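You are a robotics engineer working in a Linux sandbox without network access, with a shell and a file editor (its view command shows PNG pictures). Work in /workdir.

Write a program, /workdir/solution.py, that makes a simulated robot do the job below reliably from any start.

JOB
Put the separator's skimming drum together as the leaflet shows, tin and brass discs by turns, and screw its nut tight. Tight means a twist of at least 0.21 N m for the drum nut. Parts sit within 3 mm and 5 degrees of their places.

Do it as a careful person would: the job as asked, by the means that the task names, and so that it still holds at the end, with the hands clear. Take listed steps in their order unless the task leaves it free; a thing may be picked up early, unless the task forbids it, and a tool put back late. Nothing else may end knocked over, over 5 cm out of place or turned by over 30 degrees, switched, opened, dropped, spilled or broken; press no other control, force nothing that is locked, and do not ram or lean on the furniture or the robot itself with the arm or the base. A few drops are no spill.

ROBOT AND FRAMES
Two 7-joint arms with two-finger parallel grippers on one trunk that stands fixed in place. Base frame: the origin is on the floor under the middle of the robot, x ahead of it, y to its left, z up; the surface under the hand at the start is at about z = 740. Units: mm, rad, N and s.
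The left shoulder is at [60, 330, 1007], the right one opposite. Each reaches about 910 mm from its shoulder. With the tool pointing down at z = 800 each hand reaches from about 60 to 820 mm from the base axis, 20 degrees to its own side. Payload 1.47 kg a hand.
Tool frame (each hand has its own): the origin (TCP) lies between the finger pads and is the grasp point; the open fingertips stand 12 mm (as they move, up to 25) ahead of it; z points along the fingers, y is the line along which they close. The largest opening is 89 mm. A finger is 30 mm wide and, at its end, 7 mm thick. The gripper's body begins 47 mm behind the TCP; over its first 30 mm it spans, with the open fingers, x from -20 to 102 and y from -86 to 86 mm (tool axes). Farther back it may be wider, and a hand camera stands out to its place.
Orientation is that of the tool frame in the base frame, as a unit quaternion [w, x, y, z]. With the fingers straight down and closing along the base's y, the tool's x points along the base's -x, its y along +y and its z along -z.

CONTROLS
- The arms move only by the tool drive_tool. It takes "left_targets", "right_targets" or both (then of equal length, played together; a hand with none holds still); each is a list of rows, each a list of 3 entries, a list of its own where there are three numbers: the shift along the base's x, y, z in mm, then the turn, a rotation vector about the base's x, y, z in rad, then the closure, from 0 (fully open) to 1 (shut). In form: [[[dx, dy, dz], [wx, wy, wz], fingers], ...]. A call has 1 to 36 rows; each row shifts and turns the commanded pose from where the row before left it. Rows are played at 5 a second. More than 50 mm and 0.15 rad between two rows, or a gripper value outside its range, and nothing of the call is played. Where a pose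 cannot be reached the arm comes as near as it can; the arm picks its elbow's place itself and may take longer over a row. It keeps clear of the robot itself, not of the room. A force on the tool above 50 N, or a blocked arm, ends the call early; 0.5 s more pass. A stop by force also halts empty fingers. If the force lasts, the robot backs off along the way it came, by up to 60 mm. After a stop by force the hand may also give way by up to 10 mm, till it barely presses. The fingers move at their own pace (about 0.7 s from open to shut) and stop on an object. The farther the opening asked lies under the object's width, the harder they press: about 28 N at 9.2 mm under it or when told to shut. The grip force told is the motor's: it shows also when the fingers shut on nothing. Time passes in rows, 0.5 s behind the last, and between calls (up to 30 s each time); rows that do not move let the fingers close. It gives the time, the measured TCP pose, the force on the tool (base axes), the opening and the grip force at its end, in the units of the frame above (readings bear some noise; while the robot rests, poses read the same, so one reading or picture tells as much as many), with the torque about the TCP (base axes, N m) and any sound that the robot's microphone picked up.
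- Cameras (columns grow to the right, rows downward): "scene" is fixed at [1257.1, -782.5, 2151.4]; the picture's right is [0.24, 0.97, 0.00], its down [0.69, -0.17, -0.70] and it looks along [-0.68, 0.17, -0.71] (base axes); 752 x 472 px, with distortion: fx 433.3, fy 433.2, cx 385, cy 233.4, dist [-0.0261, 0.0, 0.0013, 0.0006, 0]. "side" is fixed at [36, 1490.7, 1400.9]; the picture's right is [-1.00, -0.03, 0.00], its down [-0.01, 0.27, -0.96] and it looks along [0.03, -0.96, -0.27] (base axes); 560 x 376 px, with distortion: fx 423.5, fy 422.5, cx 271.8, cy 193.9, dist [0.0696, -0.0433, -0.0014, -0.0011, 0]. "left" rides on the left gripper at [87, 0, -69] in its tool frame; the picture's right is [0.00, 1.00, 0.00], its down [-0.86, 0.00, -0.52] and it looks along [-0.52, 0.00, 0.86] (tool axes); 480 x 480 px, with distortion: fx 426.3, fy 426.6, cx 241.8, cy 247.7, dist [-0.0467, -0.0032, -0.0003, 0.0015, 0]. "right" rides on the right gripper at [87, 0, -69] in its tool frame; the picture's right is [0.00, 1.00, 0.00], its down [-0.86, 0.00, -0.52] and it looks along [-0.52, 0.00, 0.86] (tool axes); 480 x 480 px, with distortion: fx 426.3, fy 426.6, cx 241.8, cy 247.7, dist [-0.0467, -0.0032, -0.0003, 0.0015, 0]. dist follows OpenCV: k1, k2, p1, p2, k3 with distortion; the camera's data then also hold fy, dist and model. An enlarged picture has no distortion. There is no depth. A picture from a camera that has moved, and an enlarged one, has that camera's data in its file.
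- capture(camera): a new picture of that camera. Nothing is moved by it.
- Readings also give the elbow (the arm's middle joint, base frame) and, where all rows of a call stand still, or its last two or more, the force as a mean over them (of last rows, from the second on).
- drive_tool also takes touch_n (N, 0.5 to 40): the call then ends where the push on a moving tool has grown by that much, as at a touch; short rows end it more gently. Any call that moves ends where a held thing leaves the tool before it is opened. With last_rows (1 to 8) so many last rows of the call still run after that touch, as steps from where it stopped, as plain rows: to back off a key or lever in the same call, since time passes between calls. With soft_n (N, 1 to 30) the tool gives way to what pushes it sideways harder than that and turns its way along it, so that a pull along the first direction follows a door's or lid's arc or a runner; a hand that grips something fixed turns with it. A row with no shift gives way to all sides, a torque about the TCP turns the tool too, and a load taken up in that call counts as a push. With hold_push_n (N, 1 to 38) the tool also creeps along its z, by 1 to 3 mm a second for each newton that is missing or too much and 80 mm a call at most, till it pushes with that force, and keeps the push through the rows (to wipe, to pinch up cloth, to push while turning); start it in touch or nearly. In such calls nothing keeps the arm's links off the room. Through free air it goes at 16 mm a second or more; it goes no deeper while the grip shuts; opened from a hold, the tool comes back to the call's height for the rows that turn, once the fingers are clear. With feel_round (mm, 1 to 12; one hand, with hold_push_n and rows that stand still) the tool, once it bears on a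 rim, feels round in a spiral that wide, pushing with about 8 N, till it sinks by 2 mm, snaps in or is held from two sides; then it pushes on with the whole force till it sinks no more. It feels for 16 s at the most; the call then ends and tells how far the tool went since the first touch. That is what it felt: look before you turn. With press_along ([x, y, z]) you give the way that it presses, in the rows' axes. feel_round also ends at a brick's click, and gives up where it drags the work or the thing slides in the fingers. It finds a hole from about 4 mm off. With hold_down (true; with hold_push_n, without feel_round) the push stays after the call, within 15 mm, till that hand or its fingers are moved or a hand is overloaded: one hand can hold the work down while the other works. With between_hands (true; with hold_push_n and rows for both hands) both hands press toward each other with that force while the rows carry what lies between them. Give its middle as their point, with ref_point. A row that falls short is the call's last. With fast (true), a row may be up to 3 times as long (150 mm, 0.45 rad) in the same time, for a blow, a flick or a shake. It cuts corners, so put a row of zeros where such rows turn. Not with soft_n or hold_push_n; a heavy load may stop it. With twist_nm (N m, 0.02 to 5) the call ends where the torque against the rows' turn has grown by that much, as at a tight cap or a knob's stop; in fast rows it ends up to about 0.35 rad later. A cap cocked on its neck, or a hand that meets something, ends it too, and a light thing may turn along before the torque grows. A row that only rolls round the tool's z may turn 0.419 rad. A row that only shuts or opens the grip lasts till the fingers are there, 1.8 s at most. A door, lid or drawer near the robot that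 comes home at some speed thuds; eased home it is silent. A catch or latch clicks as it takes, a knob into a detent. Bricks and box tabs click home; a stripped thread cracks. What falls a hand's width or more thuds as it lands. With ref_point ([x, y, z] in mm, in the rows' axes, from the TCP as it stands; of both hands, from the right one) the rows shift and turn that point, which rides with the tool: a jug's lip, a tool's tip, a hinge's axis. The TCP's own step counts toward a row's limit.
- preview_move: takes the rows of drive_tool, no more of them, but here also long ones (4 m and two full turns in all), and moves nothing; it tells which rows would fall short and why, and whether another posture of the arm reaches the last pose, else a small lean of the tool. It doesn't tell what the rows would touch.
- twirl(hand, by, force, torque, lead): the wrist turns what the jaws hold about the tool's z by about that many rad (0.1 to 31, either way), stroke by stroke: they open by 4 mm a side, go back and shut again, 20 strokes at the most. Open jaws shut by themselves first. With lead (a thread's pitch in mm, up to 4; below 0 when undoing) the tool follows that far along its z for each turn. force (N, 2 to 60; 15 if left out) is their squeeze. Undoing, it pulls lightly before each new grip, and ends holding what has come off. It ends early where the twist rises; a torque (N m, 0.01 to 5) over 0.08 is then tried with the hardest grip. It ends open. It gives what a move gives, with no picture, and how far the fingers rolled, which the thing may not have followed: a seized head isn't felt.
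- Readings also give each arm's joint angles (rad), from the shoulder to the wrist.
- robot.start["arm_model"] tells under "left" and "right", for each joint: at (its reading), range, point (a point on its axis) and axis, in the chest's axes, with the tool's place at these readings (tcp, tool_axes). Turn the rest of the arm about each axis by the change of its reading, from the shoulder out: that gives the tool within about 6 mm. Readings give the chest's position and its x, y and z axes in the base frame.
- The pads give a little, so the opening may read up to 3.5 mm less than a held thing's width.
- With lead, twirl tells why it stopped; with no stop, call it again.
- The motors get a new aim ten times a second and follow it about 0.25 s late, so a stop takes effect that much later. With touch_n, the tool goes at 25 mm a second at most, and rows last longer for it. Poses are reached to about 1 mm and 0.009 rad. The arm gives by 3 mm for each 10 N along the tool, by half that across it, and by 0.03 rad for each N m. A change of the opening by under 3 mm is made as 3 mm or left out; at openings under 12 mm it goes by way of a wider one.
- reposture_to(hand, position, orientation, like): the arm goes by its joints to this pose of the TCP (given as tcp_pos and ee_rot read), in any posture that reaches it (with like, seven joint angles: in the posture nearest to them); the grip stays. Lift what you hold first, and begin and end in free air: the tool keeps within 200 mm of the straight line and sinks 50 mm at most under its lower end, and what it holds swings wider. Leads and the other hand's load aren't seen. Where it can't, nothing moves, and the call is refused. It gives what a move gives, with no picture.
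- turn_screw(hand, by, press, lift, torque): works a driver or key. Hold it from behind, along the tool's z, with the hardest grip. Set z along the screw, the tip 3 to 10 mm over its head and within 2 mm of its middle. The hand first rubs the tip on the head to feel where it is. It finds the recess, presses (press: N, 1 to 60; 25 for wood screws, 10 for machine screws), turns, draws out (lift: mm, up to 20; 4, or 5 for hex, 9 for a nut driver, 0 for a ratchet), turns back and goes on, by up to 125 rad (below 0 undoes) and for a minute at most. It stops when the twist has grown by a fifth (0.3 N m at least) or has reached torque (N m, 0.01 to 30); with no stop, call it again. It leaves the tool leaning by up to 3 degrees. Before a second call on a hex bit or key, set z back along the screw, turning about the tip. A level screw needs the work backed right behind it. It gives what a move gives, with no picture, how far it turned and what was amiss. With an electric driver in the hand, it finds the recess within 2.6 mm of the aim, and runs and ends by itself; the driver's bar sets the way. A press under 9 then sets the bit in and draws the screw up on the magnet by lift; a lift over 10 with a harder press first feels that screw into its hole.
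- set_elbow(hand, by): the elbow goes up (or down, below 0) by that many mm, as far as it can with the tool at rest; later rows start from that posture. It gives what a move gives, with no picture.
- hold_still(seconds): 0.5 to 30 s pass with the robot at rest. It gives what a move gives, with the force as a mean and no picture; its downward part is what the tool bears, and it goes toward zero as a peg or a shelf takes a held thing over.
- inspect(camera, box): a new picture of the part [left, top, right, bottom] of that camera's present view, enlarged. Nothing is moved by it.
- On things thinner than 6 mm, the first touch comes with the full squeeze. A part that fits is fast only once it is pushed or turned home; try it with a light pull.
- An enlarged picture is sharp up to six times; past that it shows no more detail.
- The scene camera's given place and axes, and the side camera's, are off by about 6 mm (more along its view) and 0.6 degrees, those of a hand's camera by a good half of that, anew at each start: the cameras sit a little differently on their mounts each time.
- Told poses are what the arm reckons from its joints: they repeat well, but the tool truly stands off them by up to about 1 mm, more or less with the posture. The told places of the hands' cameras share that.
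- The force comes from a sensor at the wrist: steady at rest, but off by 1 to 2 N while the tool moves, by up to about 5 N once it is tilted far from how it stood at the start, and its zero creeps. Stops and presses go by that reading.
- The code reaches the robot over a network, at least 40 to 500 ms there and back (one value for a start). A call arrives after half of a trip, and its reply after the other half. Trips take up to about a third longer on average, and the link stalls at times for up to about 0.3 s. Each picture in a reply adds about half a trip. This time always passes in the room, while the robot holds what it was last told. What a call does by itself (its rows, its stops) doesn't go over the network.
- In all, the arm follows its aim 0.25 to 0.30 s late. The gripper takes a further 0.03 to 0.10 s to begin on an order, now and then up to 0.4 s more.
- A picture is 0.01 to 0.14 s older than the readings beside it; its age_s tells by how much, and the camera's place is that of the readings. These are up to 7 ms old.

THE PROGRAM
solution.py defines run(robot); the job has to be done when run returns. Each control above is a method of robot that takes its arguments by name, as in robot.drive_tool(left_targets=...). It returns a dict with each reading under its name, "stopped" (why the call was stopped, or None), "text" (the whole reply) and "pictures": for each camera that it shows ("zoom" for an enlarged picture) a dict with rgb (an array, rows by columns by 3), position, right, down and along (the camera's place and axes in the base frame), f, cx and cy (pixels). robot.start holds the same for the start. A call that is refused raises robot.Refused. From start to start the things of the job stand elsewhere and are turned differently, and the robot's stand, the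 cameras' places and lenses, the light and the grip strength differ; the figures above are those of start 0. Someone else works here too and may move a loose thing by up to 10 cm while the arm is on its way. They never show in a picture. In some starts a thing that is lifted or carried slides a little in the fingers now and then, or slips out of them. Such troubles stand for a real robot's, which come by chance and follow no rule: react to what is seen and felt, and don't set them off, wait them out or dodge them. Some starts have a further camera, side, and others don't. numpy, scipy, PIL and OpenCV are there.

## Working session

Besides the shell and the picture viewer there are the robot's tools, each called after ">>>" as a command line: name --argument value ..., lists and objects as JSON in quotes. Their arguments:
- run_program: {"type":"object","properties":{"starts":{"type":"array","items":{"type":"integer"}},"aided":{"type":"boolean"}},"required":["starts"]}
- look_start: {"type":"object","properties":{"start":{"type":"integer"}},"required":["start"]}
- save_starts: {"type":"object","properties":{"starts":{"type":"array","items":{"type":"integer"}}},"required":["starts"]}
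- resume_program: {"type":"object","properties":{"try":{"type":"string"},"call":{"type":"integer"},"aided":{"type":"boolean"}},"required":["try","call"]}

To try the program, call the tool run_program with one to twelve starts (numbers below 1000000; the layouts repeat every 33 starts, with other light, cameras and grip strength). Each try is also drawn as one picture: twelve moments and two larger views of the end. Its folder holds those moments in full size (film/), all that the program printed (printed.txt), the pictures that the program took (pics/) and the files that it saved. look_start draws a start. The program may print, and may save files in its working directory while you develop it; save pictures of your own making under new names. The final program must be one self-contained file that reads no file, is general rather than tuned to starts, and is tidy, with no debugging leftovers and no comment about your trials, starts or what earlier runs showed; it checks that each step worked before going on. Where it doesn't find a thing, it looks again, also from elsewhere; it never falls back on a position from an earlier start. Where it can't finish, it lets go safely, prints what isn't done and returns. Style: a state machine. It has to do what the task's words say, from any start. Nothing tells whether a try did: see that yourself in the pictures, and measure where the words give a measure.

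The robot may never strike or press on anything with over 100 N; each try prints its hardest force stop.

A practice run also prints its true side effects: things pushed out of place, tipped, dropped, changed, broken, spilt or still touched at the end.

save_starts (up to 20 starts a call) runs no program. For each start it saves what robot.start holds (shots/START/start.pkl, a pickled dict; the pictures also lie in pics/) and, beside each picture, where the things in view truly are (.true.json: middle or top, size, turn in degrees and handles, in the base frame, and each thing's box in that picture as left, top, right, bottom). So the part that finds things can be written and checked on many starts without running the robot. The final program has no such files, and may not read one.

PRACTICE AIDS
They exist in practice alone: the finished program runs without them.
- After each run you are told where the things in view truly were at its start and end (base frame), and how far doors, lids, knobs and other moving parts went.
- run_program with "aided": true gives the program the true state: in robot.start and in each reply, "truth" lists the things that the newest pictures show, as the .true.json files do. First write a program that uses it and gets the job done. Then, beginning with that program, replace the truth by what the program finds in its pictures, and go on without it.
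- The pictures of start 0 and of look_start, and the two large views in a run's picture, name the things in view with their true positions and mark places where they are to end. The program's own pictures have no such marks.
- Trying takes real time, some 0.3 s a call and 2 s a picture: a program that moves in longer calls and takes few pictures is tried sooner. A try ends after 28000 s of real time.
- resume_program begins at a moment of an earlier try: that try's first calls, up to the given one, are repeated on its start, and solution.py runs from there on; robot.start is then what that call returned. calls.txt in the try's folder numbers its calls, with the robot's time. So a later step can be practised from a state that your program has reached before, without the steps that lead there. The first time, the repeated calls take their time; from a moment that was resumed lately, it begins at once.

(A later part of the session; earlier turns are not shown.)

>>> run_program --starts '[1,2,3,4,5,6,7,8,9,10,11,12]' --aided true

```text
start 1: the program ran to its end; ended at 200 s after 110 calls; force stops 0; side effects: none; picture: runs/017_start1/film.png
truly, at the start (base frame, mm): sealing ring middle [730.0, 30.0, 762.0], turned -90.0 degrees; tin disc middle [555.0, 25.0, 775.0], turned -90.0 degrees; brass disc middle [555.0, -205.0, 775.0], turned -90.0 degrees; tin disc middle [555.0, 115.0, 775.0], turned -90.0 degrees; brass disc middle [555.0, -295.0, 775.0], turned -90.0 degrees; tin disc middle [640.0, 25.0, 775.0], turned -90.0 degrees; brass disc middle [640.0, -205.0, 775.0], turned -90.0 degrees; tin disc middle [640.0, 115.0, 775.0], turned -90.0 degrees; dividing disc middle [640.0, -295.0, 779.0], turned -90.0 degrees; drum hood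 middle [760.0, -215.0, 781.0], turned -107.0 degrees; drum nut middle [725.0, -90.0, 758.0], turned -90.0 degrees; drum foot middle [600.0, -90.0, 800.0], turned -90.0 degrees; drying board middle [640.0, -90.0, 763.0], turned -90.0 degrees
truly, at the end (base frame, mm): sealing ring middle [599.0, -89.0, 774.0], turned -90.0 degrees; brass disc middle [600.0, -89.0, 790.0], turned -90.0 degrees; brass disc middle [600.0, -90.0, 797.0], turned -89.0 degrees; brass disc middle [600.0, -89.0, 805.0], turned -89.0 degrees; tin disc middle [601.0, -90.0, 809.0], turned -88.0 degrees; dividing disc middle [600.0, -90.0, 817.0], turned -90.0 degrees; drum hood middle [599.0, -90.0, 805.0], turned -107.0 degrees; drum nut middle [725.0, -90.0, 758.0], turned -90.0 degrees; drum foot middle [600.0, -90.0, 800.0], turned -90.0 degrees; drying board middle [640.0, -90.0, 763.0], turned -90.0 degrees; skimming drum leaflet middle [918.0, -175.0, 873.0], turned -89.0 degrees
truly, parts that move: brown mailer front wall turns from 90 (shut) to 0 (open) degrees: 0 at the start, 0 to 0 on the way, 0 at the end; brown mailer right front ear turns from 90 (shut) to 0 (open) degrees: -0 at the start, -0 to -0 on the way, -0 at the end; brown mailer right lid wing turns from 90 (shut) to 0 (open) degrees: 0 at the start, 0 to 0 on the way, 0 at the end
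tin disc over   ([0.0, 0.0, -8.0], -90.0, 1) 54.1 20.3  
  78.0 tin disc down   ([0.0, -0.0, -7.0], -90.0, 1) 54.1 20.5  2 (left hand): the force on the tool changed by as much 
    -> ([600.0, -90.0, 794.0], -90.0, 0)
  88.0 brass di grip   ([0.0, -0.0, -8.0], -90.0, 1) 54.1 20.6  
  89.6 brass di lift   ([-0.0, -0.0, -8.0], -90.0, 1) 54.1 20.1  
  91.9 brass di over   ([0.0, -0.0, -8.0], -90.0, 1) 54.1 20.7  
  95.6 brass di down   ([0.0, -0.0, -8.0], -90.0, 1) 54.1 20.6  2 (right hand): the force on the tool changed by as muc 
    -> ([600.0, -90.0, 798.0], -90.0, 0)
 109.0 tin disc grip   ([-1.0, 0.0, -9.0], -90.0, 0) 54.1 20.8  
 110.4 tin disc lift   ([-1.0, -0.0, -9.0], -90.0, 1) 54.1 20.4  
 112.3 tin disc over   ([-1.0, 0.0, -9.0], -90.0, 0) 54.1 20.7  
 115.8 tin disc down   ([-1.0, -0.0, -9.0], -90.0, 1) 54.1 20.6  2 (left hand): the force on the tool changed by as much 
    -> ([599.0, -91.0, 802.0], -90.0, 0)
 128.5 brass di grip   ([-0.0, -0.0, -8.0], -90.0, 0) 54.1 20.6  
 130.0 brass di lift   ([-0.0, 0.0, -7.0], -90.0, 0) 54.1 19.9  
 131.9 brass di over   ([-0.0, 0.0, -7.0], -90.0, 0) 54.1 20.7  
 135.2 brass di down   ([-0.0, 0.0, -8.0], -90.0, 1) 54.1 20.7  2 (right hand): the force on the tool changed by as muc 
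    -> ([600.0, -90.0, 806.0], -89.0, 0)
 147.3 tin disc grip   ([-0.0, -0.0, -8.0], -90.0, 1) 54.1 21.4  
 148.8 tin disc lift   ([0.0, -0.0, -8.0], -90.0, 2) 54.1 21.0  
 151.1 tin disc over   ([-0.0, -0.0, -8.0], -90.0, 1) 54.1 21.2  
 154.2 tin disc down   ([-0.0, -0.0, -8.0], -90.0, 1) 54.1 20.1  2 (left hand): the force on the tool changed by as much 
    -> ([601.0, -90.0, 809.0], -89.0, 0)
 166.4 dividing grip   ([0.0, 1.0, -4.0], -90.0, 1) 54.1 20.7  
 167.9 dividing lift   ([0.0, 0.0, -4.0], -90.0, 1) 54.1 21.0  
 170.2 dividing over   ([0.0, 0.0, -4.0], -90.0, 1) 54.1 20.3  
 173.2 dividing down   ([0.0, -0.0, -4.0], -90.0, 1) 54.1 20.5  2 (right hand): the force on the tool changed by as muc 
    -> ([600.0, -90.0, 817.0], -89.0, 0)
drum hood [ 760. -215.  781.] [array([ 760., -215.,  781.])]
[0. 0. 0.]
 187.2 drum hoo grip   ([4.0, 0.0, -3.0], -107.0, 0) 65.1 20.2  
 188.5 drum hoo lift   ([4.0, 1.0, -3.0], -107.0, 0) 65.1 20.1  
 191.9 drum hoo over   ([3.0, 0.0, -3.0], -107.0, 0) 65.1 20.4  
 196.1 drum hoo down   ([3.0, 0.0, -3.0], -107.0, 0) 65.1 19.9  3 (right hand): the force on the tool changed by as muc 
    -> ([599.0, -90.0, 805.0], -107.0, 0)
([725.0, -90.0, 758.0], -90.0, 0) [array([725., -90., 758.])]

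start 2: the program ran to its end; ended at 243 s after 116 calls; force stops 0; side effects: none; picture: runs/017_start2/film.png
truly, at the start (base frame, mm): sealing ring middle [730.0, 130.0, 762.0], turned -90.0 degrees; tin disc middle [555.0, 125.0, 775.0], turned -90.0 degrees; brass disc middle [555.0, -105.0, 775.0], turned -90.0 degrees; tin disc middle [555.0, 215.0, 775.0], turned -90.0 degrees; brass disc middle [555.0, -195.0, 775.0], turned -90.0 degrees; tin disc middle [640.0, 125.0, 775.0], turned -90.0 degrees; brass disc middle [640.0, -105.0, 775.0], turned -90.0 degrees; tin disc middle [640.0, 215.0, 775.0], turned -90.0 degrees; dividing disc middle [640.0, -195.0, 779.0], turned -90.0 degrees; drum hood middle [730.0, -84.0, 781.0], turned -56.0 degrees; drum nut middle [772.0, 40.0, 758.0], turned 51.0 degrees; drum foot middle [600.0, 10.0, 800.0], turned -90.0 degrees
truly, at the end (base frame, mm): sealing ring middle [730.0, 130.0, 762.0], turned -90.0 degrees; tin disc middle [476.0, 49.0, 755.0], turned -156.0 degrees; brass disc middle [600.0, 10.0, 786.0], turned -90.0 degrees; tin disc middle [600.0, 10.0, 789.0], turned -92.0 degrees; brass disc middle [600.0, 10.0, 793.0], turned -90.0 degrees; tin disc middle [600.0, 10.0, 797.0], turned -87.0 degrees; brass disc middle [600.0, 10.0, 801.0], turned -91.0 degrees; tin disc middle [620.0, 93.0, 761.0], turned 73.0 degrees; dividing disc middle [601.0, 10.0, 809.0], turned -88.0 degrees; drum hood middle [691.0, -21.0, 781.0], turned -64.0 degrees; drum nut middle [772.0, 40.0, 758.0], turned 51.0 degrees; drum foot middle [600.0, 10.0, 800.0], turned -90.0 degrees; drying board middle [640.0, 10.0, 763.0], turned -90.0 degrees; skimming drum leaflet middle [911.0, -66.0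, 873.0], turned -91.0 degrees; brown mailer left inner wall middle [585.0, -76.0, 541.0], turned to 0.0 degrees (shut 90.0, open 0.0); brown mailer left outer wall middle [585.0, -145.0, 541.0], turned to 0.0 degrees (shut 90.0, open 0.0)
truly, parts that move: brown mailer front wall turns from 90 (shut) to 0 (open) degrees: 0 at the start, 0 to 0 on the way, 0 at the end; brown mailer left front ear turns from 90 (shut) to 0 (open) degrees: -0 at the start, -0 to -0 on the way, -0 at the end; brown mailer left inner wall turns from 90 (shut) to 0 (open) degrees: 0 at the start, 0 to 0 on the way, 0 at the end; brown mailer left outer wall turns from 90 (shut) to 0 (open) degrees: 0 at the start, 0 to 0 on the way, 0 at the end; brown mailer back wall turns from 90 (shut) to 0 (open) degrees: 0 at the start, 0 to 0 on the way, 0 at the end
ip   ([0.0, -1.0, -8.0], -90.0, 0) 54.0 27.2  
 121.8 tin disc lift   ([0.0, -1.0, -8.0], -90.0, 0) 54.0 27.1  
 124.7 tin disc over   ([-0.0, -1.0, -7.0], -91.0, 0) 54.0 27.1  
 125.6 tin disc down   ([-0.0, -0.0, -7.0], -91.0, 0) 54.0 27.7  
    -> ([599.0, 10.0, 790.0], -92.0, 0)
 138.3 brass di grip   ([0.0, -1.0, -9.0], -90.0, 1) 54.0 27.5  
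 140.0 brass di lift   ([0.0, -0.0, -8.0], -90.0, 1) 54.0 27.4  
 142.4 brass di over   ([-0.0, -1.0, -8.0], -90.0, 1) 54.0 27.5  
 146.3 brass di down   ([-0.0, -0.0, -8.0], -90.0, 1) 54.0 27.4  2 (right hand): the force on the tool changed by as muc 
    -> ([600.0, 9.0, 794.0], -91.0, 0)
 158.9 tin disc grip   ([1.0, 0.0, -8.0], -90.0, 1) 54.0 27.3  
 160.4 tin disc lift   ([1.0, -1.0, -8.0], -90.0, 1) 54.0 27.7  
 162.8 tin disc over   ([1.0, -0.0, -8.0], -91.0, 1) 54.0 27.2  
 163.7 tin disc down   ([1.0, -0.0, -8.0], -91.0, 1) 54.0 27.8  
    -> ([600.0, 9.0, 798.0], -87.0, 0)
 174.9 brass di grip   ([0.0, -1.0, -7.0], -90.0, 0) 54.0 27.9  
 176.4 brass di lift   ([0.0, -1.0, -7.0], -90.0, 0) 54.0 27.8  
 178.4 brass di over   ([1.0, 0.0, -7.0], -90.0, 0) 54.0 27.0  
 182.1 brass di down   ([0.0, -0.0, -8.0], -90.0, 0) 54.0 27.7  2 (right hand): the force on the tool changed by as muc 
    -> ([600.0, 10.0, 802.0], -90.0, 0)
 193.6 tin disc grip   ([0.0, 0.0, -9.0], -90.0, 1) 54.0 27.2  
 195.9 tin disc lift   ([0.0, 0.0, -8.0], -90.0, 1) 54.0 26.9  
 197.9 tin disc over   ([-1.0, -0.0, -7.0], -92.0, 4) 53.6 26.6  
 199.9 tin disc down   ([-1.0, -0.0, -7.0], -92.0, 4) 53.6 26.9  2 (left hand): the force on the tool changed by as much 
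    -> ([601.0, 13.0, 839.0], -86.0, 55)
 210.4 dividing grip   ([1.0, -1.0, -4.0], -90.0, 1) 54.0 27.2  
 211.9 dividing lift   ([0.0, -0.0, -4.0], -90.0, 1) 54.0 27.2  
 214.2 dividing over   ([1.0, 0.0, -4.0], -90.0, 1) 54.0 27.3  
 217.7 dividing down   ([0.0, -0.0, -4.0], -90.0, 1) 54.0 27.4  2 (right hand): the force on the tool changed by as muc 
    -> ([600.0, 10.0, 809.0], -90.0, 0)
drum hood [730. -84. 781.] [array([730., -84., 781.])]
[-1.  2.  0.]
 230.3 drum hoo grip   ([-31.0, 53.0, -9.0], -63.0, 5) 58.0 3.9  
 231.6 drum hoo lift   ([-29.0, 62.0, -69.0], -64.0, 0) 55.2 0.0  
 234.9 drum hoo over   ([94.0, -31.0, -109.0], -64.0, 0) 55.2 0.1  
 239.5 drum hoo down   ([95.0, -30.0, -22.0], -64.0, 0) 55.2 0.1  3 (right hand): the force on the tool changed by as muc 
    -> ([691.0, -21.0, 781.0], -64.0, 0)
([772.0, 40.0, 758.0], 51.0, 0) [array([772.,  40., 758.])]

start 3: the program ran to its end; ended at 188 s after 110 calls; force stops 0; side effects: none; picture: runs/017_start3/film.png
truly, at the start (base frame, mm): sealing ring middle [730.0, 80.0, 762.0], turned -90.0 degrees; tin disc middle [555.0, 75.0, 775.0], turned -90.0 degrees; brass disc middle [555.0, -155.0, 775.0], turned -90.0 degrees; tin disc middle [555.0, 165.0, 775.0], turned -90.0 degrees; brass disc middle [555.0, -245.0, 775.0], turned -90.0 degrees; tin disc middle [640.0, 75.0, 775.0], turned -90.0 degrees; brass disc middle [640.0, -155.0, 775.0], turned -90.0 degrees; tin disc middle [640.0, 165.0, 775.0], turned -90.0 degrees; dividing disc middle [640.0, -245.0, 779.0], turned -90.0 degrees; drum hood middle [748.0, -127.0, 781.0], turned 95.0 degrees; drum nut middle [764.0, -36.0, 758.0], turned -62.0 degrees; drum foot middle [600.0, -40.0, 800.0], turned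 -90.0 degrees; drying board middle [640.0, -40.0, 763.0], turned -90.0 degrees
truly, at the end (base frame, mm): sealing ring middle [599.0, -39.0, 774.0], turned -89.0 degrees; brass disc middle [600.0, -39.0, 789.0], turned -90.0 degrees; brass disc middle [600.0, -39.0, 797.0], turned -90.0 degrees; tin disc middle [600.0, -40.0, 809.0], turned -90.0 degrees; dividing disc middle [600.0, -39.0, 817.0], turned -90.0 degrees; drum hood middle [600.0, -40.0, 805.0], turned 95.0 degrees; drum nut middle [764.0, -36.0, 758.0], turned -62.0 degrees; drum foot middle [600.0, -39.0, 800.0], turned -90.0 degrees; drying board middle [640.0, -40.0, 763.0], turned -90.0 degrees; skimming drum leaflet middle [913.0, -83.0, 873.0], turned -87.0 degrees; wrapped apple cheese middle [530.0, -10.0, 556.0], turned -90.0 degrees
truly, parts that move: brown mailer front wall turns from 90 (shut) to 0 (open) degrees: 0 at the start, 0 to 0 on the way, 0 at the end; brown mailer right front ear turns from 90 (shut) to 0 (open) degrees: -0 at the start, -0 to -0 on the way, -0 at the end; brown mailer right outer wall turns from 90 (shut) to 0 (open) degrees: 0 at the start, 0 to 0 on the way, 0 at the end; brown mailer lid turns from 90 (shut) to 0 (open) degrees: 0 at the start, 0 to 0 on the way, 0 at the end; brown mailer tuck flap turns from 90 (shut) to 0 (open) degrees: 0 at the start, 0 to 0 on the way, 0 at the end
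, 1) 54.0 22.2  
  73.1 tin disc over   ([-0.0, 0.0, -7.0], -90.0, 1) 54.0 21.8  
  76.9 tin disc down   ([0.0, -0.0, -8.0], -90.0, 1) 54.0 22.4  2 (left hand): the force on the tool changed by as much 
    -> ([600.0, -40.0, 794.0], -90.0, 0)
  86.6 brass di grip   ([0.0, 0.0, -8.0], -90.0, 1) 54.0 21.9  
  88.0 brass di lift   ([0.0, 0.0, -8.0], -90.0, 1) 54.0 21.7  
  90.3 brass di over   ([-0.0, -0.0, -7.0], -90.0, 1) 54.0 22.1  
  93.9 brass di down   ([0.0, 0.0, -8.0], -90.0, 1) 54.0 22.5  2 (right hand): the force on the tool changed by as muc 
    -> ([600.0, -40.0, 798.0], -90.0, 0)
 105.1 tin disc grip   ([-0.0, -0.0, -9.0], -90.0, 1) 54.0 21.8  
 106.6 tin disc lift   ([0.0, 0.0, -8.0], -90.0, 1) 54.0 22.0  
 108.4 tin disc over   ([1.0, -1.0, -8.0], -92.0, 2) 53.5 21.9  
 112.0 tin disc down   ([0.0, 0.0, -8.0], -92.0, 2) 53.5 22.1  2 (left hand): the force on the tool changed by as much 
    -> ([600.0, -39.0, 802.0], -92.0, 0)
 123.8 brass di grip   ([1.0, 0.0, -9.0], -90.0, 0) 54.0 22.5  
 125.3 brass di lift   ([0.0, 1.0, -9.0], -90.0, 0) 54.0 22.1  
 127.1 brass di over   ([1.0, -0.0, -9.0], -90.0, 0) 54.0 22.1  
 130.6 brass di down   ([1.0, 1.0, -10.0], -90.0, 0) 54.0 22.3  2 (right hand): the force on the tool changed by as muc 
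    -> ([601.0, -40.0, 805.0], -90.0, 0)
 140.6 tin disc grip   ([0.0, 0.0, -7.0], -90.0, 0) 54.0 21.9  
 142.1 tin disc lift   ([1.0, 0.0, -7.0], -90.0, 0) 54.0 21.8  
 144.4 tin disc over   ([1.0, 0.0, -8.0], -90.0, 0) 54.0 21.8  
 147.5 tin disc down   ([0.0, -0.0, -7.0], -90.0, 0) 54.0 21.9  2 (left hand): the force on the tool changed by as much 
    -> ([600.0, -40.0, 809.0], -90.0, 0)
 157.4 dividing grip   ([1.0, -0.0, -4.0], -90.0, 0) 54.0 22.6  
 158.9 dividing lift   ([1.0, 0.0, -3.0], -90.0, 0) 54.0 22.2  
 161.1 dividing over   ([0.0, 0.0, -4.0], -90.0, 0) 54.0 22.1  
 164.2 dividing down   ([1.0, 0.0, -4.0], -90.0, 0) 54.0 22.0  2 (right hand): the force on the tool changed by as muc 
    -> ([600.0, -40.0, 817.0], -90.0, 0)
drum hood [ 748. -127.  781.] [array([ 748., -127.,  781.])]
[0. 0. 0.]
 176.2 drum hoo grip   ([5.0, 1.0, -4.0], 95.0, 0) 65.2 26.1  
 177.4 drum hoo lift   ([5.0, 1.0, -5.0], 95.0, 0) 65.2 26.5  
 180.5 drum hoo over   ([5.0, 1.0, -5.0], 95.0, 0) 65.2 26.1  
 184.7 drum hoo down   ([4.0, 1.0, -5.0], 95.0, 0) 65.2 25.9  3 (right hand): the force on the tool changed by as muc 
    -> ([600.0, -40.0, 805.0], 95.0, 0)
([764.0, -36.0, 758.0], -62.0, 0) [array([764., -36., 758.])]

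start 4: the program ran to its end; ended at 222 s after 115 calls; force stops 0; side effects: none; picture: runs/017_start4/film.png
truly, at the start (base frame, mm): sealing ring middle [730.0, 130.0, 762.0], turned -90.0 degrees; tin disc middle [555.0, 125.0, 775.0], turned -90.0 degrees; brass disc middle [555.0, -105.0, 775.0], turned -90.0 degrees; tin disc middle [555.0, 215.0, 775.0], turned -90.0 degrees; brass disc middle [555.0, -195.0, 775.0], turned -90.0 degrees; tin disc middle [640.0, 125.0, 775.0], turned -90.0 degrees; brass disc middle [640.0, -105.0, 775.0], turned -90.0 degrees; tin disc middle [640.0, 215.0, 775.0], turned -90.0 degrees; dividing disc middle [640.0, -195.0, 779.0], turned -90.0 degrees; drum hood middle [757.0, -155.0, 781.0], turned -106.0 degrees; drum nut middle [767.0, 30.0, 758.0], turned -73.0 degrees; key dish middle [765.0, 740.0, 856.0], turned -77.0 degrees; shoe brush middle [712.0, 758.0, 752.0], turned -90.0 degrees; shoe brush drawer middle [709.0, 755.0, 739.0], slid to 0.0 (shut 0.0, open 192.0); drum foot middle [600.0, 10.0, 800.0], turned -90.0 degrees; drying board middle [640.0, 10.0, 763.0], turned -90.0 degrees
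truly, at the end (base frame, mm): sealing ring middle [730.0, 130.0, 762.0], turned -90.0 degrees; tin disc middle [571.0, 68.0, 761.0], turned 151.0 degrees; brass disc middle [600.0, 11.0, 793.0], turned -90.0 degrees; tin disc middle [600.0, 11.0, 805.0], turned -104.0 degrees; dividing disc middle [600.0, 10.0, 813.0], turned -90.0 degrees; drum hood middle [599.0, 11.0, 801.0], turned -106.0 degrees; drum nut middle [767.0, 30.0, 758.0], turned -73.0 degrees; drum foot middle [600.0, 10.0, 800.0], turned -90.0 degrees; drying board middle [640.0, 10.0, 763.0], turned -90.0 degrees; skimming drum leaflet middle [917.0, -47.0, 873.0], turned -91.0 degrees
truly, parts that move: shoe brush drawer slides from 0 (shut) to 192 (open) mm: 0 at the start, 0 to 0 on the way, 0 at the end; brown mailer right front ear turns from 90 (shut) to 0 (open) degrees: -0 at the start, -0 to -0 on the way, -0 at the end; brown mailer right outer wall turns from 90 (shut) to 0 (open) degrees: 0 at the start, 0 to 0 on the way, 0 at the end; brown mailer right back ear turns from 90 (shut) to 0 (open) degrees: 0 at the start, 0 to 0 on the way, 0 at the end; brown mailer right lid wing turns from 90 (shut) to 0 (open) degrees: 0 at the start, 0 to 0 on the way, 0 at the end
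5 tin disc lift   ([-0.0, -1.0, -7.0], -90.0, 3) 54.0 26.9  
 110.4 tin disc over   ([-2.0, -1.0, -7.0], -90.0, 3) 54.0 27.7  
 112.4 tin disc down   ([-2.0, -2.0, -7.0], -90.0, 3) 54.0 26.9  1 (left hand): the force on the tool changed by as much 
    -> ([601.0, 9.0, 839.0], -100.0, 53)
 122.1 brass di grip   ([0.0, -0.0, -7.0], -90.0, 1) 54.0 27.7  
 123.6 brass di lift   ([0.0, -0.0, -6.0], -90.0, 4) 53.6 27.5  
 125.8 brass di over   ([0.0, 0.0, -5.0], -90.0, 4) 53.6 27.5  
 129.7 brass di down   ([-0.0, 0.0, -6.0], -90.0, 4) 53.6 27.3  2 (right hand): the force on the tool changed by as muc 
    -> ([600.0, 10.0, 794.0], -89.0, 0)
 140.1 tin disc grip   ([1.0, -2.0, -9.0], -90.0, 1) 54.0 26.9  
 141.5 tin disc lift   ([1.0, -2.0, -9.0], -90.0, 1) 54.0 27.2  
 143.9 tin disc over   ([1.0, -1.0, -9.0], -91.0, 2) 54.0 27.2  
 144.8 tin disc down   ([1.0, -1.0, -9.0], -91.0, 2) 54.0 27.6  
    -> ([600.0, 11.0, 840.0], -66.0, 54)
 154.7 brass di grip   ([1.0, 0.0, -9.0], -90.0, 0) 54.0 27.0  
 156.1 brass di lift   ([1.0, 0.0, -8.0], -90.0, 0) 54.0 27.5  
 158.0 brass di over   ([1.0, 1.0, -9.0], -90.0, 0) 54.0 27.2  
 161.5 brass di down   ([0.0, 0.0, -8.0], -90.0, 0) 54.0 27.4  2 (right hand): the force on the tool changed by as muc 
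    -> ([600.0, 11.0, 802.0], -90.0, 0)
 171.4 tin disc grip   ([-0.0, -2.0, -7.0], -90.0, 2) 54.0 27.8  
 172.8 tin disc lift   ([0.0, -2.0, -7.0], -90.0, 1) 54.0 28.4  
 174.7 tin disc over   ([-0.0, -1.0, -8.0], -90.0, 2) 54.0 27.4  
 176.7 tin disc down   ([-0.0, -1.0, -7.0], -90.0, 2) 54.0 27.9  1 (left hand): the force on the tool changed by as much 
    -> ([599.0, 8.0, 838.0], -90.0, 36)
 186.5 dividing grip   ([0.0, 0.0, -4.0], -90.0, 0) 54.0 27.6  
 188.0 dividing lift   ([0.0, 1.0, -3.0], -90.0, 0) 54.0 28.1  
 190.2 dividing over   ([-0.0, 0.0, -3.0], -90.0, 0) 54.0 27.1  
 193.4 dividing down   ([0.0, 0.0, -3.0], -90.0, 0) 54.0 27.4  2 (right hand): the force on the tool changed by as muc 
    -> ([600.0, 10.0, 813.0], -90.0, 0)
drum hood [ 757. -155.  781.] [array([ 757., -155.,  781.])]
[0. 0. 0.]
 207.4 drum hoo grip   ([4.0, 1.0, -4.0], -106.0, 0) 65.2 26.3  
 209.4 drum hoo lift   ([3.0, 1.0, -5.0], -106.0, 0) 65.2 26.0  
 213.1 drum hoo over   ([4.0, 1.0, -4.0], -106.0, 0) 65.2 26.5  
 217.5 drum hoo down   ([3.0, 0.0, -5.0], -106.0, 0) 65.2 26.4  3 (right hand): the force on the tool changed by as muc 
    -> ([599.0, 11.0, 801.0], -106.0, 0)
([767.0, 30.0, 758.0], -73.0, 0) [array([767.,  30., 758.])]

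start 5: the program ran to its end; ended at 218 s after 110 calls; force stops 0; side effects: none; picture: runs/017_start5/film.png
truly, at the start (base frame, mm): sealing ring middle [730.0, 180.0, 762.0], turned -90.0 degrees; tin disc middle [555.0, 175.0, 775.0], turned -90.0 degrees; brass disc middle [555.0, -55.0, 775.0], turned -90.0 degrees; tin disc middle [555.0, 265.0, 775.0], turned -90.0 degrees; brass disc middle [555.0, -145.0, 775.0], turned -90.0 degrees; tin disc middle [640.0, 175.0, 775.0], turned -90.0 degrees; brass disc middle [640.0, -55.0, 775.0], turned -90.0 degrees; tin disc middle [640.0, 265.0, 775.0], turned -90.0 degrees; dividing disc middle [640.0, -145.0, 779.0], turned -90.0 degrees; drum hood middle [737.0, -79.0, 781.0], turned -80.0 degrees; drum nut middle [775.0, 12.0, 758.0], turned -38.0 degrees; drum foot middle [600.0, 60.0, 800.0], turned -90.0 degrees; drying board middle [640.0, 60.0, 763.0], turned -90.0 degrees
truly, at the end (base frame, mm): sealing ring middle [603.0, 53.0, 785.0], turned -133.0 degrees; tin disc middle [599.0, 55.0, 786.0], turned -88.0 degrees; brass disc middle [574.0, -2.0, 763.0], turned 75.0 degrees; tin disc middle [599.0, 55.0, 790.0], turned -104.0 degrees; brass disc middle [597.0, -39.0, 766.0], turned 115.0 degrees; tin disc middle [599.0, 56.0, 797.0], turned -108.0 degrees; brass disc middle [677.0, -26.0, 761.0], turned -58.0 degrees; tin disc middle [650.0, 127.0, 761.0], turned 28.0 degrees; dividing disc middle [635.0, 2.0, 768.0], turned 127.0 degrees; drum hood middle [599.0, 58.0, 821.0], turned -80.0 degrees; drum nut middle [774.0, 9.0, 758.0], turned -38.0 degrees; drum foot middle [599.0, 56.0, 800.0], turned -90.0 degrees; drying board middle [639.0, 56.0, 763.0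], turned -90.0 degrees; skimming drum leaflet middle [915.0, -26.0, 873.0], turned -88.0 degrees
83.2 tin disc lift   ([-1.0, 1.0, -8.0], -90.0, 0) 53.9 24.6  
  85.7 tin disc over   ([0.0, 1.0, -8.0], -90.0, 0) 53.9 24.6  
  89.6 tin disc down   ([0.0, 0.0, -8.0], -90.0, 0) 53.9 24.3  
    -> ([600.0, 59.0, 790.0], -91.0, 2)
 102.5 brass di grip   ([0.0, -0.0, -8.0], -90.0, 1) 53.9 24.6  
 104.2 brass di lift   ([2.0, 1.0, -6.0], -87.0, 5) 53.6 24.0  
 107.2 brass di over   ([2.0, 0.0, -6.0], -87.0, 5) 53.6 24.4  
 109.6 brass di down   ([2.0, 1.0, -5.0], -87.0, 5) 53.6 23.8  
    -> ([587.0, 1.0, 767.0], 65.0, 135)
MOVED tin disc [-1. -3.  0.]
 123.3 tin disc grip   ([-0.0, 1.0, -8.0], -90.0, 0) 53.9 24.0  
 125.1 tin disc lift   ([0.0, 1.0, -8.0], -90.0, 0) 53.9 24.6  
 127.1 tin disc over   ([0.0, 1.0, -7.0], -90.0, 0) 53.9 24.4  
 129.3 tin disc down   ([0.0, 1.0, -8.0], -90.0, 0) 53.9 25.2  1 (left hand): the force on the tool changed by as much 
    -> ([598.0, 54.0, 839.0], -82.0, 52)
MOVED brass disc [ 0. -5.  0.]
 144.5 brass di grip   ([-1.0, 0.0, -8.0], -93.0, 1) 53.6 24.1  
 146.3 brass di lift   ([-1.0, 0.0, -8.0], -93.0, 1) 53.6 24.5  
 148.1 brass di over   ([-1.0, -0.0, -8.0], -93.0, 1) 53.6 24.6  
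 149.5 brass di down   ([0.0, 0.0, -8.0], -93.0, 8) 53.6 24.6  1 (right hand): the force on the tool changed by as muc 
    -> ([574.0, -2.0, 763.0], 75.0, 171)
MOVED tin disc [-1. -3.  0.]
 162.4 tin disc grip   ([-2.0, -0.0, -8.0], -89.0, 3) 53.9 25.2  
 165.0 tin disc lift   ([-1.0, 1.0, -8.0], -89.0, 2) 53.9 24.2  
 167.5 tin disc over   ([-0.0, 0.0, -8.0], -89.0, 2) 53.9 24.8  
 169.8 tin disc down   ([-0.0, 1.0, -8.0], -89.0, 2) 53.9 24.6  1 (left hand): the force on the tool changed by as much 
    -> ([599.0, 54.0, 839.0], -75.0, 47)
MOVED dividing disc [ 0. -4.  4.]
 181.7 dividing grip   ([0.0, 0.0, -4.0], -90.0, 1) 53.9 24.6  
 183.4 dividing lift   ([-1.0, 0.0, -4.0], -90.0, 1) 53.9 24.3  
 185.7 dividing over   ([0.0, -1.0, -4.0], -90.0, 1) 53.9 23.8  
 187.1 dividing down   ([-0.0, -0.0, -3.0], -90.0, 1) 53.9 24.4  
    -> ([635.0, 1.0, 768.0], 127.0, 126)
drum hood [736. -82. 781.] [array([737., -79., 781.])]
[0. 0. 0.]
 203.5 drum hoo grip   ([4.0, 0.0, -5.0], -80.0, 0) 65.2 24.1  
 205.0 drum hoo lift   ([4.0, -0.0, -5.0], -80.0, 0) 65.2 24.0  
 208.9 drum hoo over   ([4.0, 0.0, -4.0], -80.0, 0) 65.2 23.6  
 212.8 drum hoo down   ([4.0, 0.0, -5.0], -80.0, 0) 65.2 23.1  3 (right hand): the force on the tool changed by as muc 
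    -> ([599.0, 58.0, 821.0], -80.0, 7)
([774.0, 9.0, 758.0], -38.0, 0) [array([775.,  12., 758.])]

start 6: the program ran to its end; ended at 231 s after 110 calls; force stops 0; side effects: none; picture: runs/017_start6/film.png
truly, at the start (base frame, mm): sealing ring middle [730.0, 130.0, 762.0], turned -90.0 degrees; tin disc middle [555.0, 125.0, 775.0], turned -90.0 degrees; brass disc middle [555.0, -105.0, 775.0], turned -90.0 degrees; tin disc middle [555.0, 215.0, 775.0], turned -90.0 degrees; brass disc middle [555.0, -195.0, 775.0], turned -90.0 degrees; tin disc middle [640.0, 125.0, 775.0], turned -90.0 degrees; brass disc middle [640.0, -105.0, 775.0], turned -90.0 degrees; tin disc middle [640.0, 215.0, 775.0], turned -90.0 degrees; dividing disc middle [640.0, -195.0, 779.0], turned -90.0 degrees; drum hood middle [736.0, -179.0, 781.0], turned 150.0 degrees; drum nut middle [764.0, -24.0, 758.0], turned -123.0 degrees; drum foot middle [600.0, 10.0, 800.0], turned -90.0 degrees; drying board middle [640.0, 10.0, 763.0], turned -90.0 degrees
truly, at the end (base frame, mm): sealing ring middle [601.0, 9.0, 774.0], turned -94.0 degrees; tin disc middle [600.0, 10.0, 809.0], turned -90.0 degrees; dividing disc middle [600.0, 10.0, 817.0], turned -89.0 degrees; drum hood middle [599.0, 10.0, 805.0], turned 150.0 degrees; drum nut middle [764.0, -24.0, 758.0], turned -123.0 degrees; drum foot middle [600.0, 10.0, 800.0], turned -90.0 degrees; drying board middle [640.0, 10.0, 763.0], turned -90.0 degrees; skimming drum leaflet middle [911.0, -108.0, 873.0], turned -93.0 degrees
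truly, parts that move: brown mailer front wall turns from 90 (shut) to 0 (open) degrees: 0 at the start, 0 to 0 on the way, 0 at the end; brown mailer right front ear turns from 90 (shut) to 0 (open) degrees: -0 at the start, -0 to -0 on the way, -0 at the end; brown mailer back wall turns from 90 (shut) to 0 (open) degrees: 0 at the start, 0 to 0 on the way, 0 at the end; brown mailer lid turns from 90 (shut) to 0 (open) degrees: 0 at the start, 0 to 0 on the way, 0 at the end
0.0, 0) 54.0 27.4  
  88.4 tin disc over   ([-0.0, 0.0, -7.0], -85.0, 0) 53.6 26.4  
  92.5 tin disc down   ([-1.0, 0.0, -6.0], -85.0, 0) 53.6 26.9  2 (left hand): the force on the tool changed by as much 
    -> ([600.0, 10.0, 794.0], -84.0, 0)
 104.7 brass di grip   ([1.0, 0.0, -8.0], -90.0, 0) 54.0 27.5  
 106.5 brass di lift   ([1.0, 0.0, -8.0], -90.0, 0) 54.0 27.5  
 109.1 brass di over   ([1.0, 0.0, -8.0], -90.0, 0) 54.0 27.9  
 113.1 brass di down   ([1.0, 0.0, -8.0], -90.0, 0) 54.0 27.8  2 (right hand): the force on the tool changed by as muc 
    -> ([601.0, 10.0, 798.0], -90.0, 0)
 127.6 tin disc grip   ([1.0, 0.0, -7.0], -90.0, 1) 53.6 27.4  
 129.4 tin disc lift   ([1.0, 0.0, -8.0], -90.0, 1) 53.6 27.6  
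 131.7 tin disc over   ([2.0, -0.0, -7.0], -90.0, 1) 53.6 27.1  
 135.4 tin disc down   ([1.0, 0.0, -7.0], -90.0, 1) 53.6 27.9  2 (left hand): the force on the tool changed by as much 
    -> ([600.0, 9.0, 802.0], -90.0, 0)
 148.4 brass di grip   ([1.0, 0.0, -9.0], -90.0, 0) 54.0 27.7  
 150.3 brass di lift   ([1.0, -0.0, -9.0], -90.0, 0) 54.0 27.4  
 152.4 brass di over   ([1.0, -0.0, -9.0], -90.0, 0) 54.0 27.0  
 156.1 brass di down   ([0.0, -0.0, -9.0], -90.0, 0) 54.0 27.2  2 (right hand): the force on the tool changed by as muc 
    -> ([601.0, 10.0, 806.0], -90.0, 0)
 169.0 tin disc grip   ([0.0, 0.0, -8.0], -90.0, 0) 54.0 26.9  
 170.8 tin disc lift   ([0.0, -0.0, -8.0], -90.0, 0) 54.0 27.6  
 173.4 tin disc over   ([1.0, 0.0, -9.0], -90.0, 0) 54.0 27.4  
 176.9 tin disc down   ([0.0, -0.0, -9.0], -90.0, 0) 54.0 27.6  2 (left hand): the force on the tool changed by as much 
    -> ([600.0, 9.0, 809.0], -90.0, 0)
 189.4 dividing grip   ([0.0, -0.0, -4.0], -90.0, 1) 54.0 27.4  
 191.2 dividing lift   ([1.0, -0.0, -4.0], -90.0, 1) 54.0 27.3  
 193.8 dividing over   ([0.0, -1.0, -4.0], -90.0, 1) 54.0 27.4  
 197.2 dividing down   ([0.0, 0.0, -4.0], -90.0, 1) 54.0 27.6  2 (right hand): the force on the tool changed by as muc 
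    -> ([600.0, 10.0, 817.0], -89.0, 0)
drum hood [ 736. -179.  781.] [array([ 736., -179.,  781.])]
[0. 0. 0.]
 214.8 drum hoo grip   ([4.0, 0.0, -3.0], 150.0, 0) 64.4 25.3  
 216.5 drum hoo lift   ([4.0, 1.0, -3.0], 150.0, 0) 64.4 25.0  
 220.8 drum hoo over   ([3.0, 0.0, -3.0], 150.0, 0) 64.4 25.3  
 225.4 drum hoo down   ([3.0, 0.0, -3.0], 150.0, 0) 64.4 25.0  3 (right hand): the force on the tool changed by as muc 
    -> ([599.0, 10.0, 805.0], 150.0, 0)
([764.0, -24.0, 758.0], -123.0, 0) [array([764., -24., 758.])]

start 7: the program ran to its end; ended at 188 s after 110 calls; force stops 0; side effects: none; picture: runs/017_start7/film.png
truly, at the start (base frame, mm): sealing ring middle [730.0, 130.0, 762.0], turned -90.0 degrees; tin disc middle [555.0, 125.0, 775.0], turned -90.0 degrees; brass disc middle [555.0, -105.0, 775.0], turned -90.0 degrees; tin disc middle [555.0, 215.0, 775.0], turned -90.0 degrees; brass disc middle [555.0, -195.0, 775.0], turned -90.0 degrees; tin disc middle [640.0, 125.0, 775.0], turned -90.0 degrees; brass disc middle [640.0, -105.0, 775.0], turned -90.0 degrees; tin disc middle [640.0, 215.0, 775.0], turned -90.0 degrees; dividing disc middle [640.0, -195.0, 779.0], turned -90.0 degrees; drum hood middle [757.0, -160.0, 781.0], turned -55.0 degrees; drum nut middle [772.0, -29.0, 758.0], turned -86.0 degrees; drum foot middle [600.0, 10.0, 800.0], turned -90.0 degrees; drying board middle [640.0, 10.0, 763.0], turned -90.0 degrees
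truly, at the end (base frame, mm): sealing ring middle [599.0, 10.0, 774.0], turned -90.0 degrees; tin disc middle [600.0, 11.0, 786.0], turned -90.0 degrees; brass disc middle [600.0, 11.0, 789.0], turned -90.0 degrees; brass disc middle [600.0, 11.0, 797.0], turned -99.0 degrees; tin disc middle [600.0, 10.0, 801.0], turned -90.0 degrees; brass disc middle [599.0, 11.0, 805.0], turned -90.0 degrees; tin disc middle [600.0, 10.0, 809.0], turned -90.0 degrees; dividing disc middle [599.0, 10.0, 817.0], turned -90.0 degrees; drum hood middle [599.0, 10.0, 805.0], turned -54.0 degrees; drum nut middle [772.0, -29.0, 758.0], turned -86.0 degrees; drum foot middle [600.0, 10.0, 800.0], turned -90.0 degrees; drying board middle [640.0, 10.0, 763.0], turned -90.0 degrees; skimming drum leaflet middle [915.0, -70.0, 873.0], turned -90.0 degrees
truly, parts that move: brown mailer front wall turns from 90 (shut) to 0 (open) degrees: 0 at the start, 0 to 0 on the way, 0 at the end; brown mailer right front ear turns from 90 (shut) to 0 (open) degrees: -0 at the start, -0 to -0 on the way, -0 at the end; brown mailer back wall turns from 90 (shut) to 0 (open) degrees: 0 at the start, 0 to 0 on the way, 0 at the end; brown mailer lid turns from 90 (shut) to 0 (open) degrees: 0 at the start, 0 to 0 on the way, 0 at the end
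 53.9 27.4  
  71.6 tin disc over   ([1.0, 0.0, -8.0], -90.0, 1) 53.9 27.6  
  75.3 tin disc down   ([1.0, 0.0, -8.0], -90.0, 1) 53.9 27.4  2 (left hand): the force on the tool changed by as much 
    -> ([601.0, 9.0, 794.0], -90.0, 0)
  84.8 brass di grip   ([0.0, 0.0, -8.0], -90.0, 0) 53.9 27.5  
  86.2 brass di lift   ([0.0, 1.0, -8.0], -90.0, 0) 53.9 27.4  
  88.4 brass di over   ([0.0, 0.0, -7.0], -90.0, 0) 53.9 28.0  
  92.0 brass di down   ([0.0, 1.0, -6.0], -95.0, 1) 53.5 26.3  2 (right hand): the force on the tool changed by as muc 
    -> ([600.0, 10.0, 798.0], -96.0, 0)
 104.1 tin disc grip   ([0.0, -0.0, -8.0], -90.0, 1) 53.5 27.1  
 105.5 tin disc lift   ([0.0, -0.0, -7.0], -90.0, 1) 53.5 27.2  
 107.3 tin disc over   ([0.0, 0.0, -7.0], -90.0, 1) 53.5 27.0  
 110.7 tin disc down   ([0.0, -0.0, -8.0], -90.0, 1) 53.5 27.9  2 (left hand): the force on the tool changed by as much 
    -> ([600.0, 10.0, 802.0], -90.0, 0)
 120.9 brass di grip   ([-0.0, -0.0, -8.0], -90.0, 1) 53.9 27.7  
 122.3 brass di lift   ([-0.0, 0.0, -7.0], -90.0, 1) 53.9 27.7  
 124.1 brass di over   ([-0.0, -0.0, -8.0], -90.0, 1) 53.9 27.7  
 127.4 brass di down   ([-1.0, 0.0, -8.0], -90.0, 1) 53.9 27.4  2 (right hand): the force on the tool changed by as muc 
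    -> ([600.0, 11.0, 805.0], -90.0, 0)
 139.2 tin disc grip   ([-0.0, 0.0, -8.0], -90.0, 1) 53.5 27.6  
 140.6 tin disc lift   ([-0.0, 0.0, -8.0], -90.0, 1) 53.5 27.6  
 142.8 tin disc over   ([-0.0, 0.0, -8.0], -90.0, 1) 53.5 27.7  
 146.0 tin disc down   ([-1.0, 0.0, -7.0], -90.0, 1) 53.5 27.7  2 (left hand): the force on the tool changed by as much 
    -> ([600.0, 10.0, 809.0], -90.0, 0)
 157.1 dividing grip   ([-1.0, 0.0, -4.0], -90.0, 0) 53.9 27.9  
 158.6 dividing lift   ([-1.0, 0.0, -4.0], -90.0, 0) 53.9 27.5  
 160.8 dividing over   ([-1.0, -0.0, -4.0], -90.0, 0) 53.9 27.6  
 163.8 dividing down   ([-2.0, 0.0, -4.0], -90.0, 0) 53.9 27.4  2 (right hand): the force on the tool changed by as muc 
    -> ([599.0, 10.0, 817.0], -90.0, 0)
drum hood [ 757. -160.  781.] [array([ 757., -160.,  781.])]
[0. 0. 0.]
 175.7 drum hoo grip   ([3.0, 1.0, -4.0], -55.0, 0) 64.8 25.9  
 176.9 drum hoo lift   ([4.0, 1.0, -4.0], -55.0, 0) 64.8 26.4  
 180.5 drum hoo over   ([3.0, 0.0, -4.0], -55.0, 0) 64.8 26.9  
 184.7 drum hoo down   ([3.0, 1.0, -5.0], -54.0, 0) 64.8 25.6  3 (right hand): the force on the tool changed by as muc 
    -> ([599.0, 10.0, 805.0], -54.0, 0)
([772.0, -29.0, 758.0], -86.0, 0) [array([772., -29., 758.])]

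start 8: the program ran to its end; ended at 220 s after 115 calls; force stops 0; side effects: none; picture: runs/017_start8/film.png
truly, at the start (base frame, mm): sealing ring middle [730.0, 180.0, 762.0], turned -90.0 degrees; tin disc middle [555.0, 175.0, 775.0], turned -90.0 degrees; brass disc middle [555.0, -55.0, 775.0], turned -90.0 degrees; tin disc middle [555.0, 265.0, 775.0], turned -90.0 degrees; brass disc middle [555.0, -145.0, 775.0], turned -90.0 degrees; tin disc middle [640.0, 175.0, 775.0], turned -90.0 degrees; brass disc middle [640.0, -55.0, 775.0], turned -90.0 degrees; tin disc middle [640.0, 265.0, 775.0], turned -90.0 degrees; dividing disc middle [640.0, -145.0, 779.0], turned -90.0 degrees; drum hood middle [743.0, -90.0, 781.0], turned -7.0 degrees; drum nut middle [770.0, 17.0, 758.0], turned 76.0 degrees; drum foot middle [600.0, 60.0, 800.0], turned -90.0 degrees; key dish middle [765.0, 790.0, 856.0], turned -77.0 degrees; drying board middle [640.0, 60.0, 763.0], turned -90.0 degrees; shoe brush drawer middle [709.0, 805.0, 739.0], slid to 0.0 (shut 0.0, open 192.0)
truly, at the end (base frame, mm): sealing ring middle [730.0, 180.0, 762.0], turned -90.0 degrees; brass disc middle [581.0, -4.0, 761.0], turned 59.0 degrees; brass disc middle [581.0, -5.0, 765.0], turned 69.0 degrees; brass disc middle [634.0, 5.0, 761.0], turned 100.0 degrees; tin disc middle [600.0, 59.0, 798.0], turned -92.0 degrees; dividing disc middle [631.0, 1.0, 771.0], turned 84.0 degrees; drum hood middle [600.0, 60.0, 801.0], turned -4.0 degrees; drum nut middle [770.0, 17.0, 758.0], turned 76.0 degrees; drum foot middle [600.0, 60.0, 800.0], turned -90.0 degrees; drying board middle [640.0, 60.0, 763.0], turned -90.0 degrees; skimming drum leaflet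 middle [906.0, -31.0, 873.0], turned -91.0 degrees
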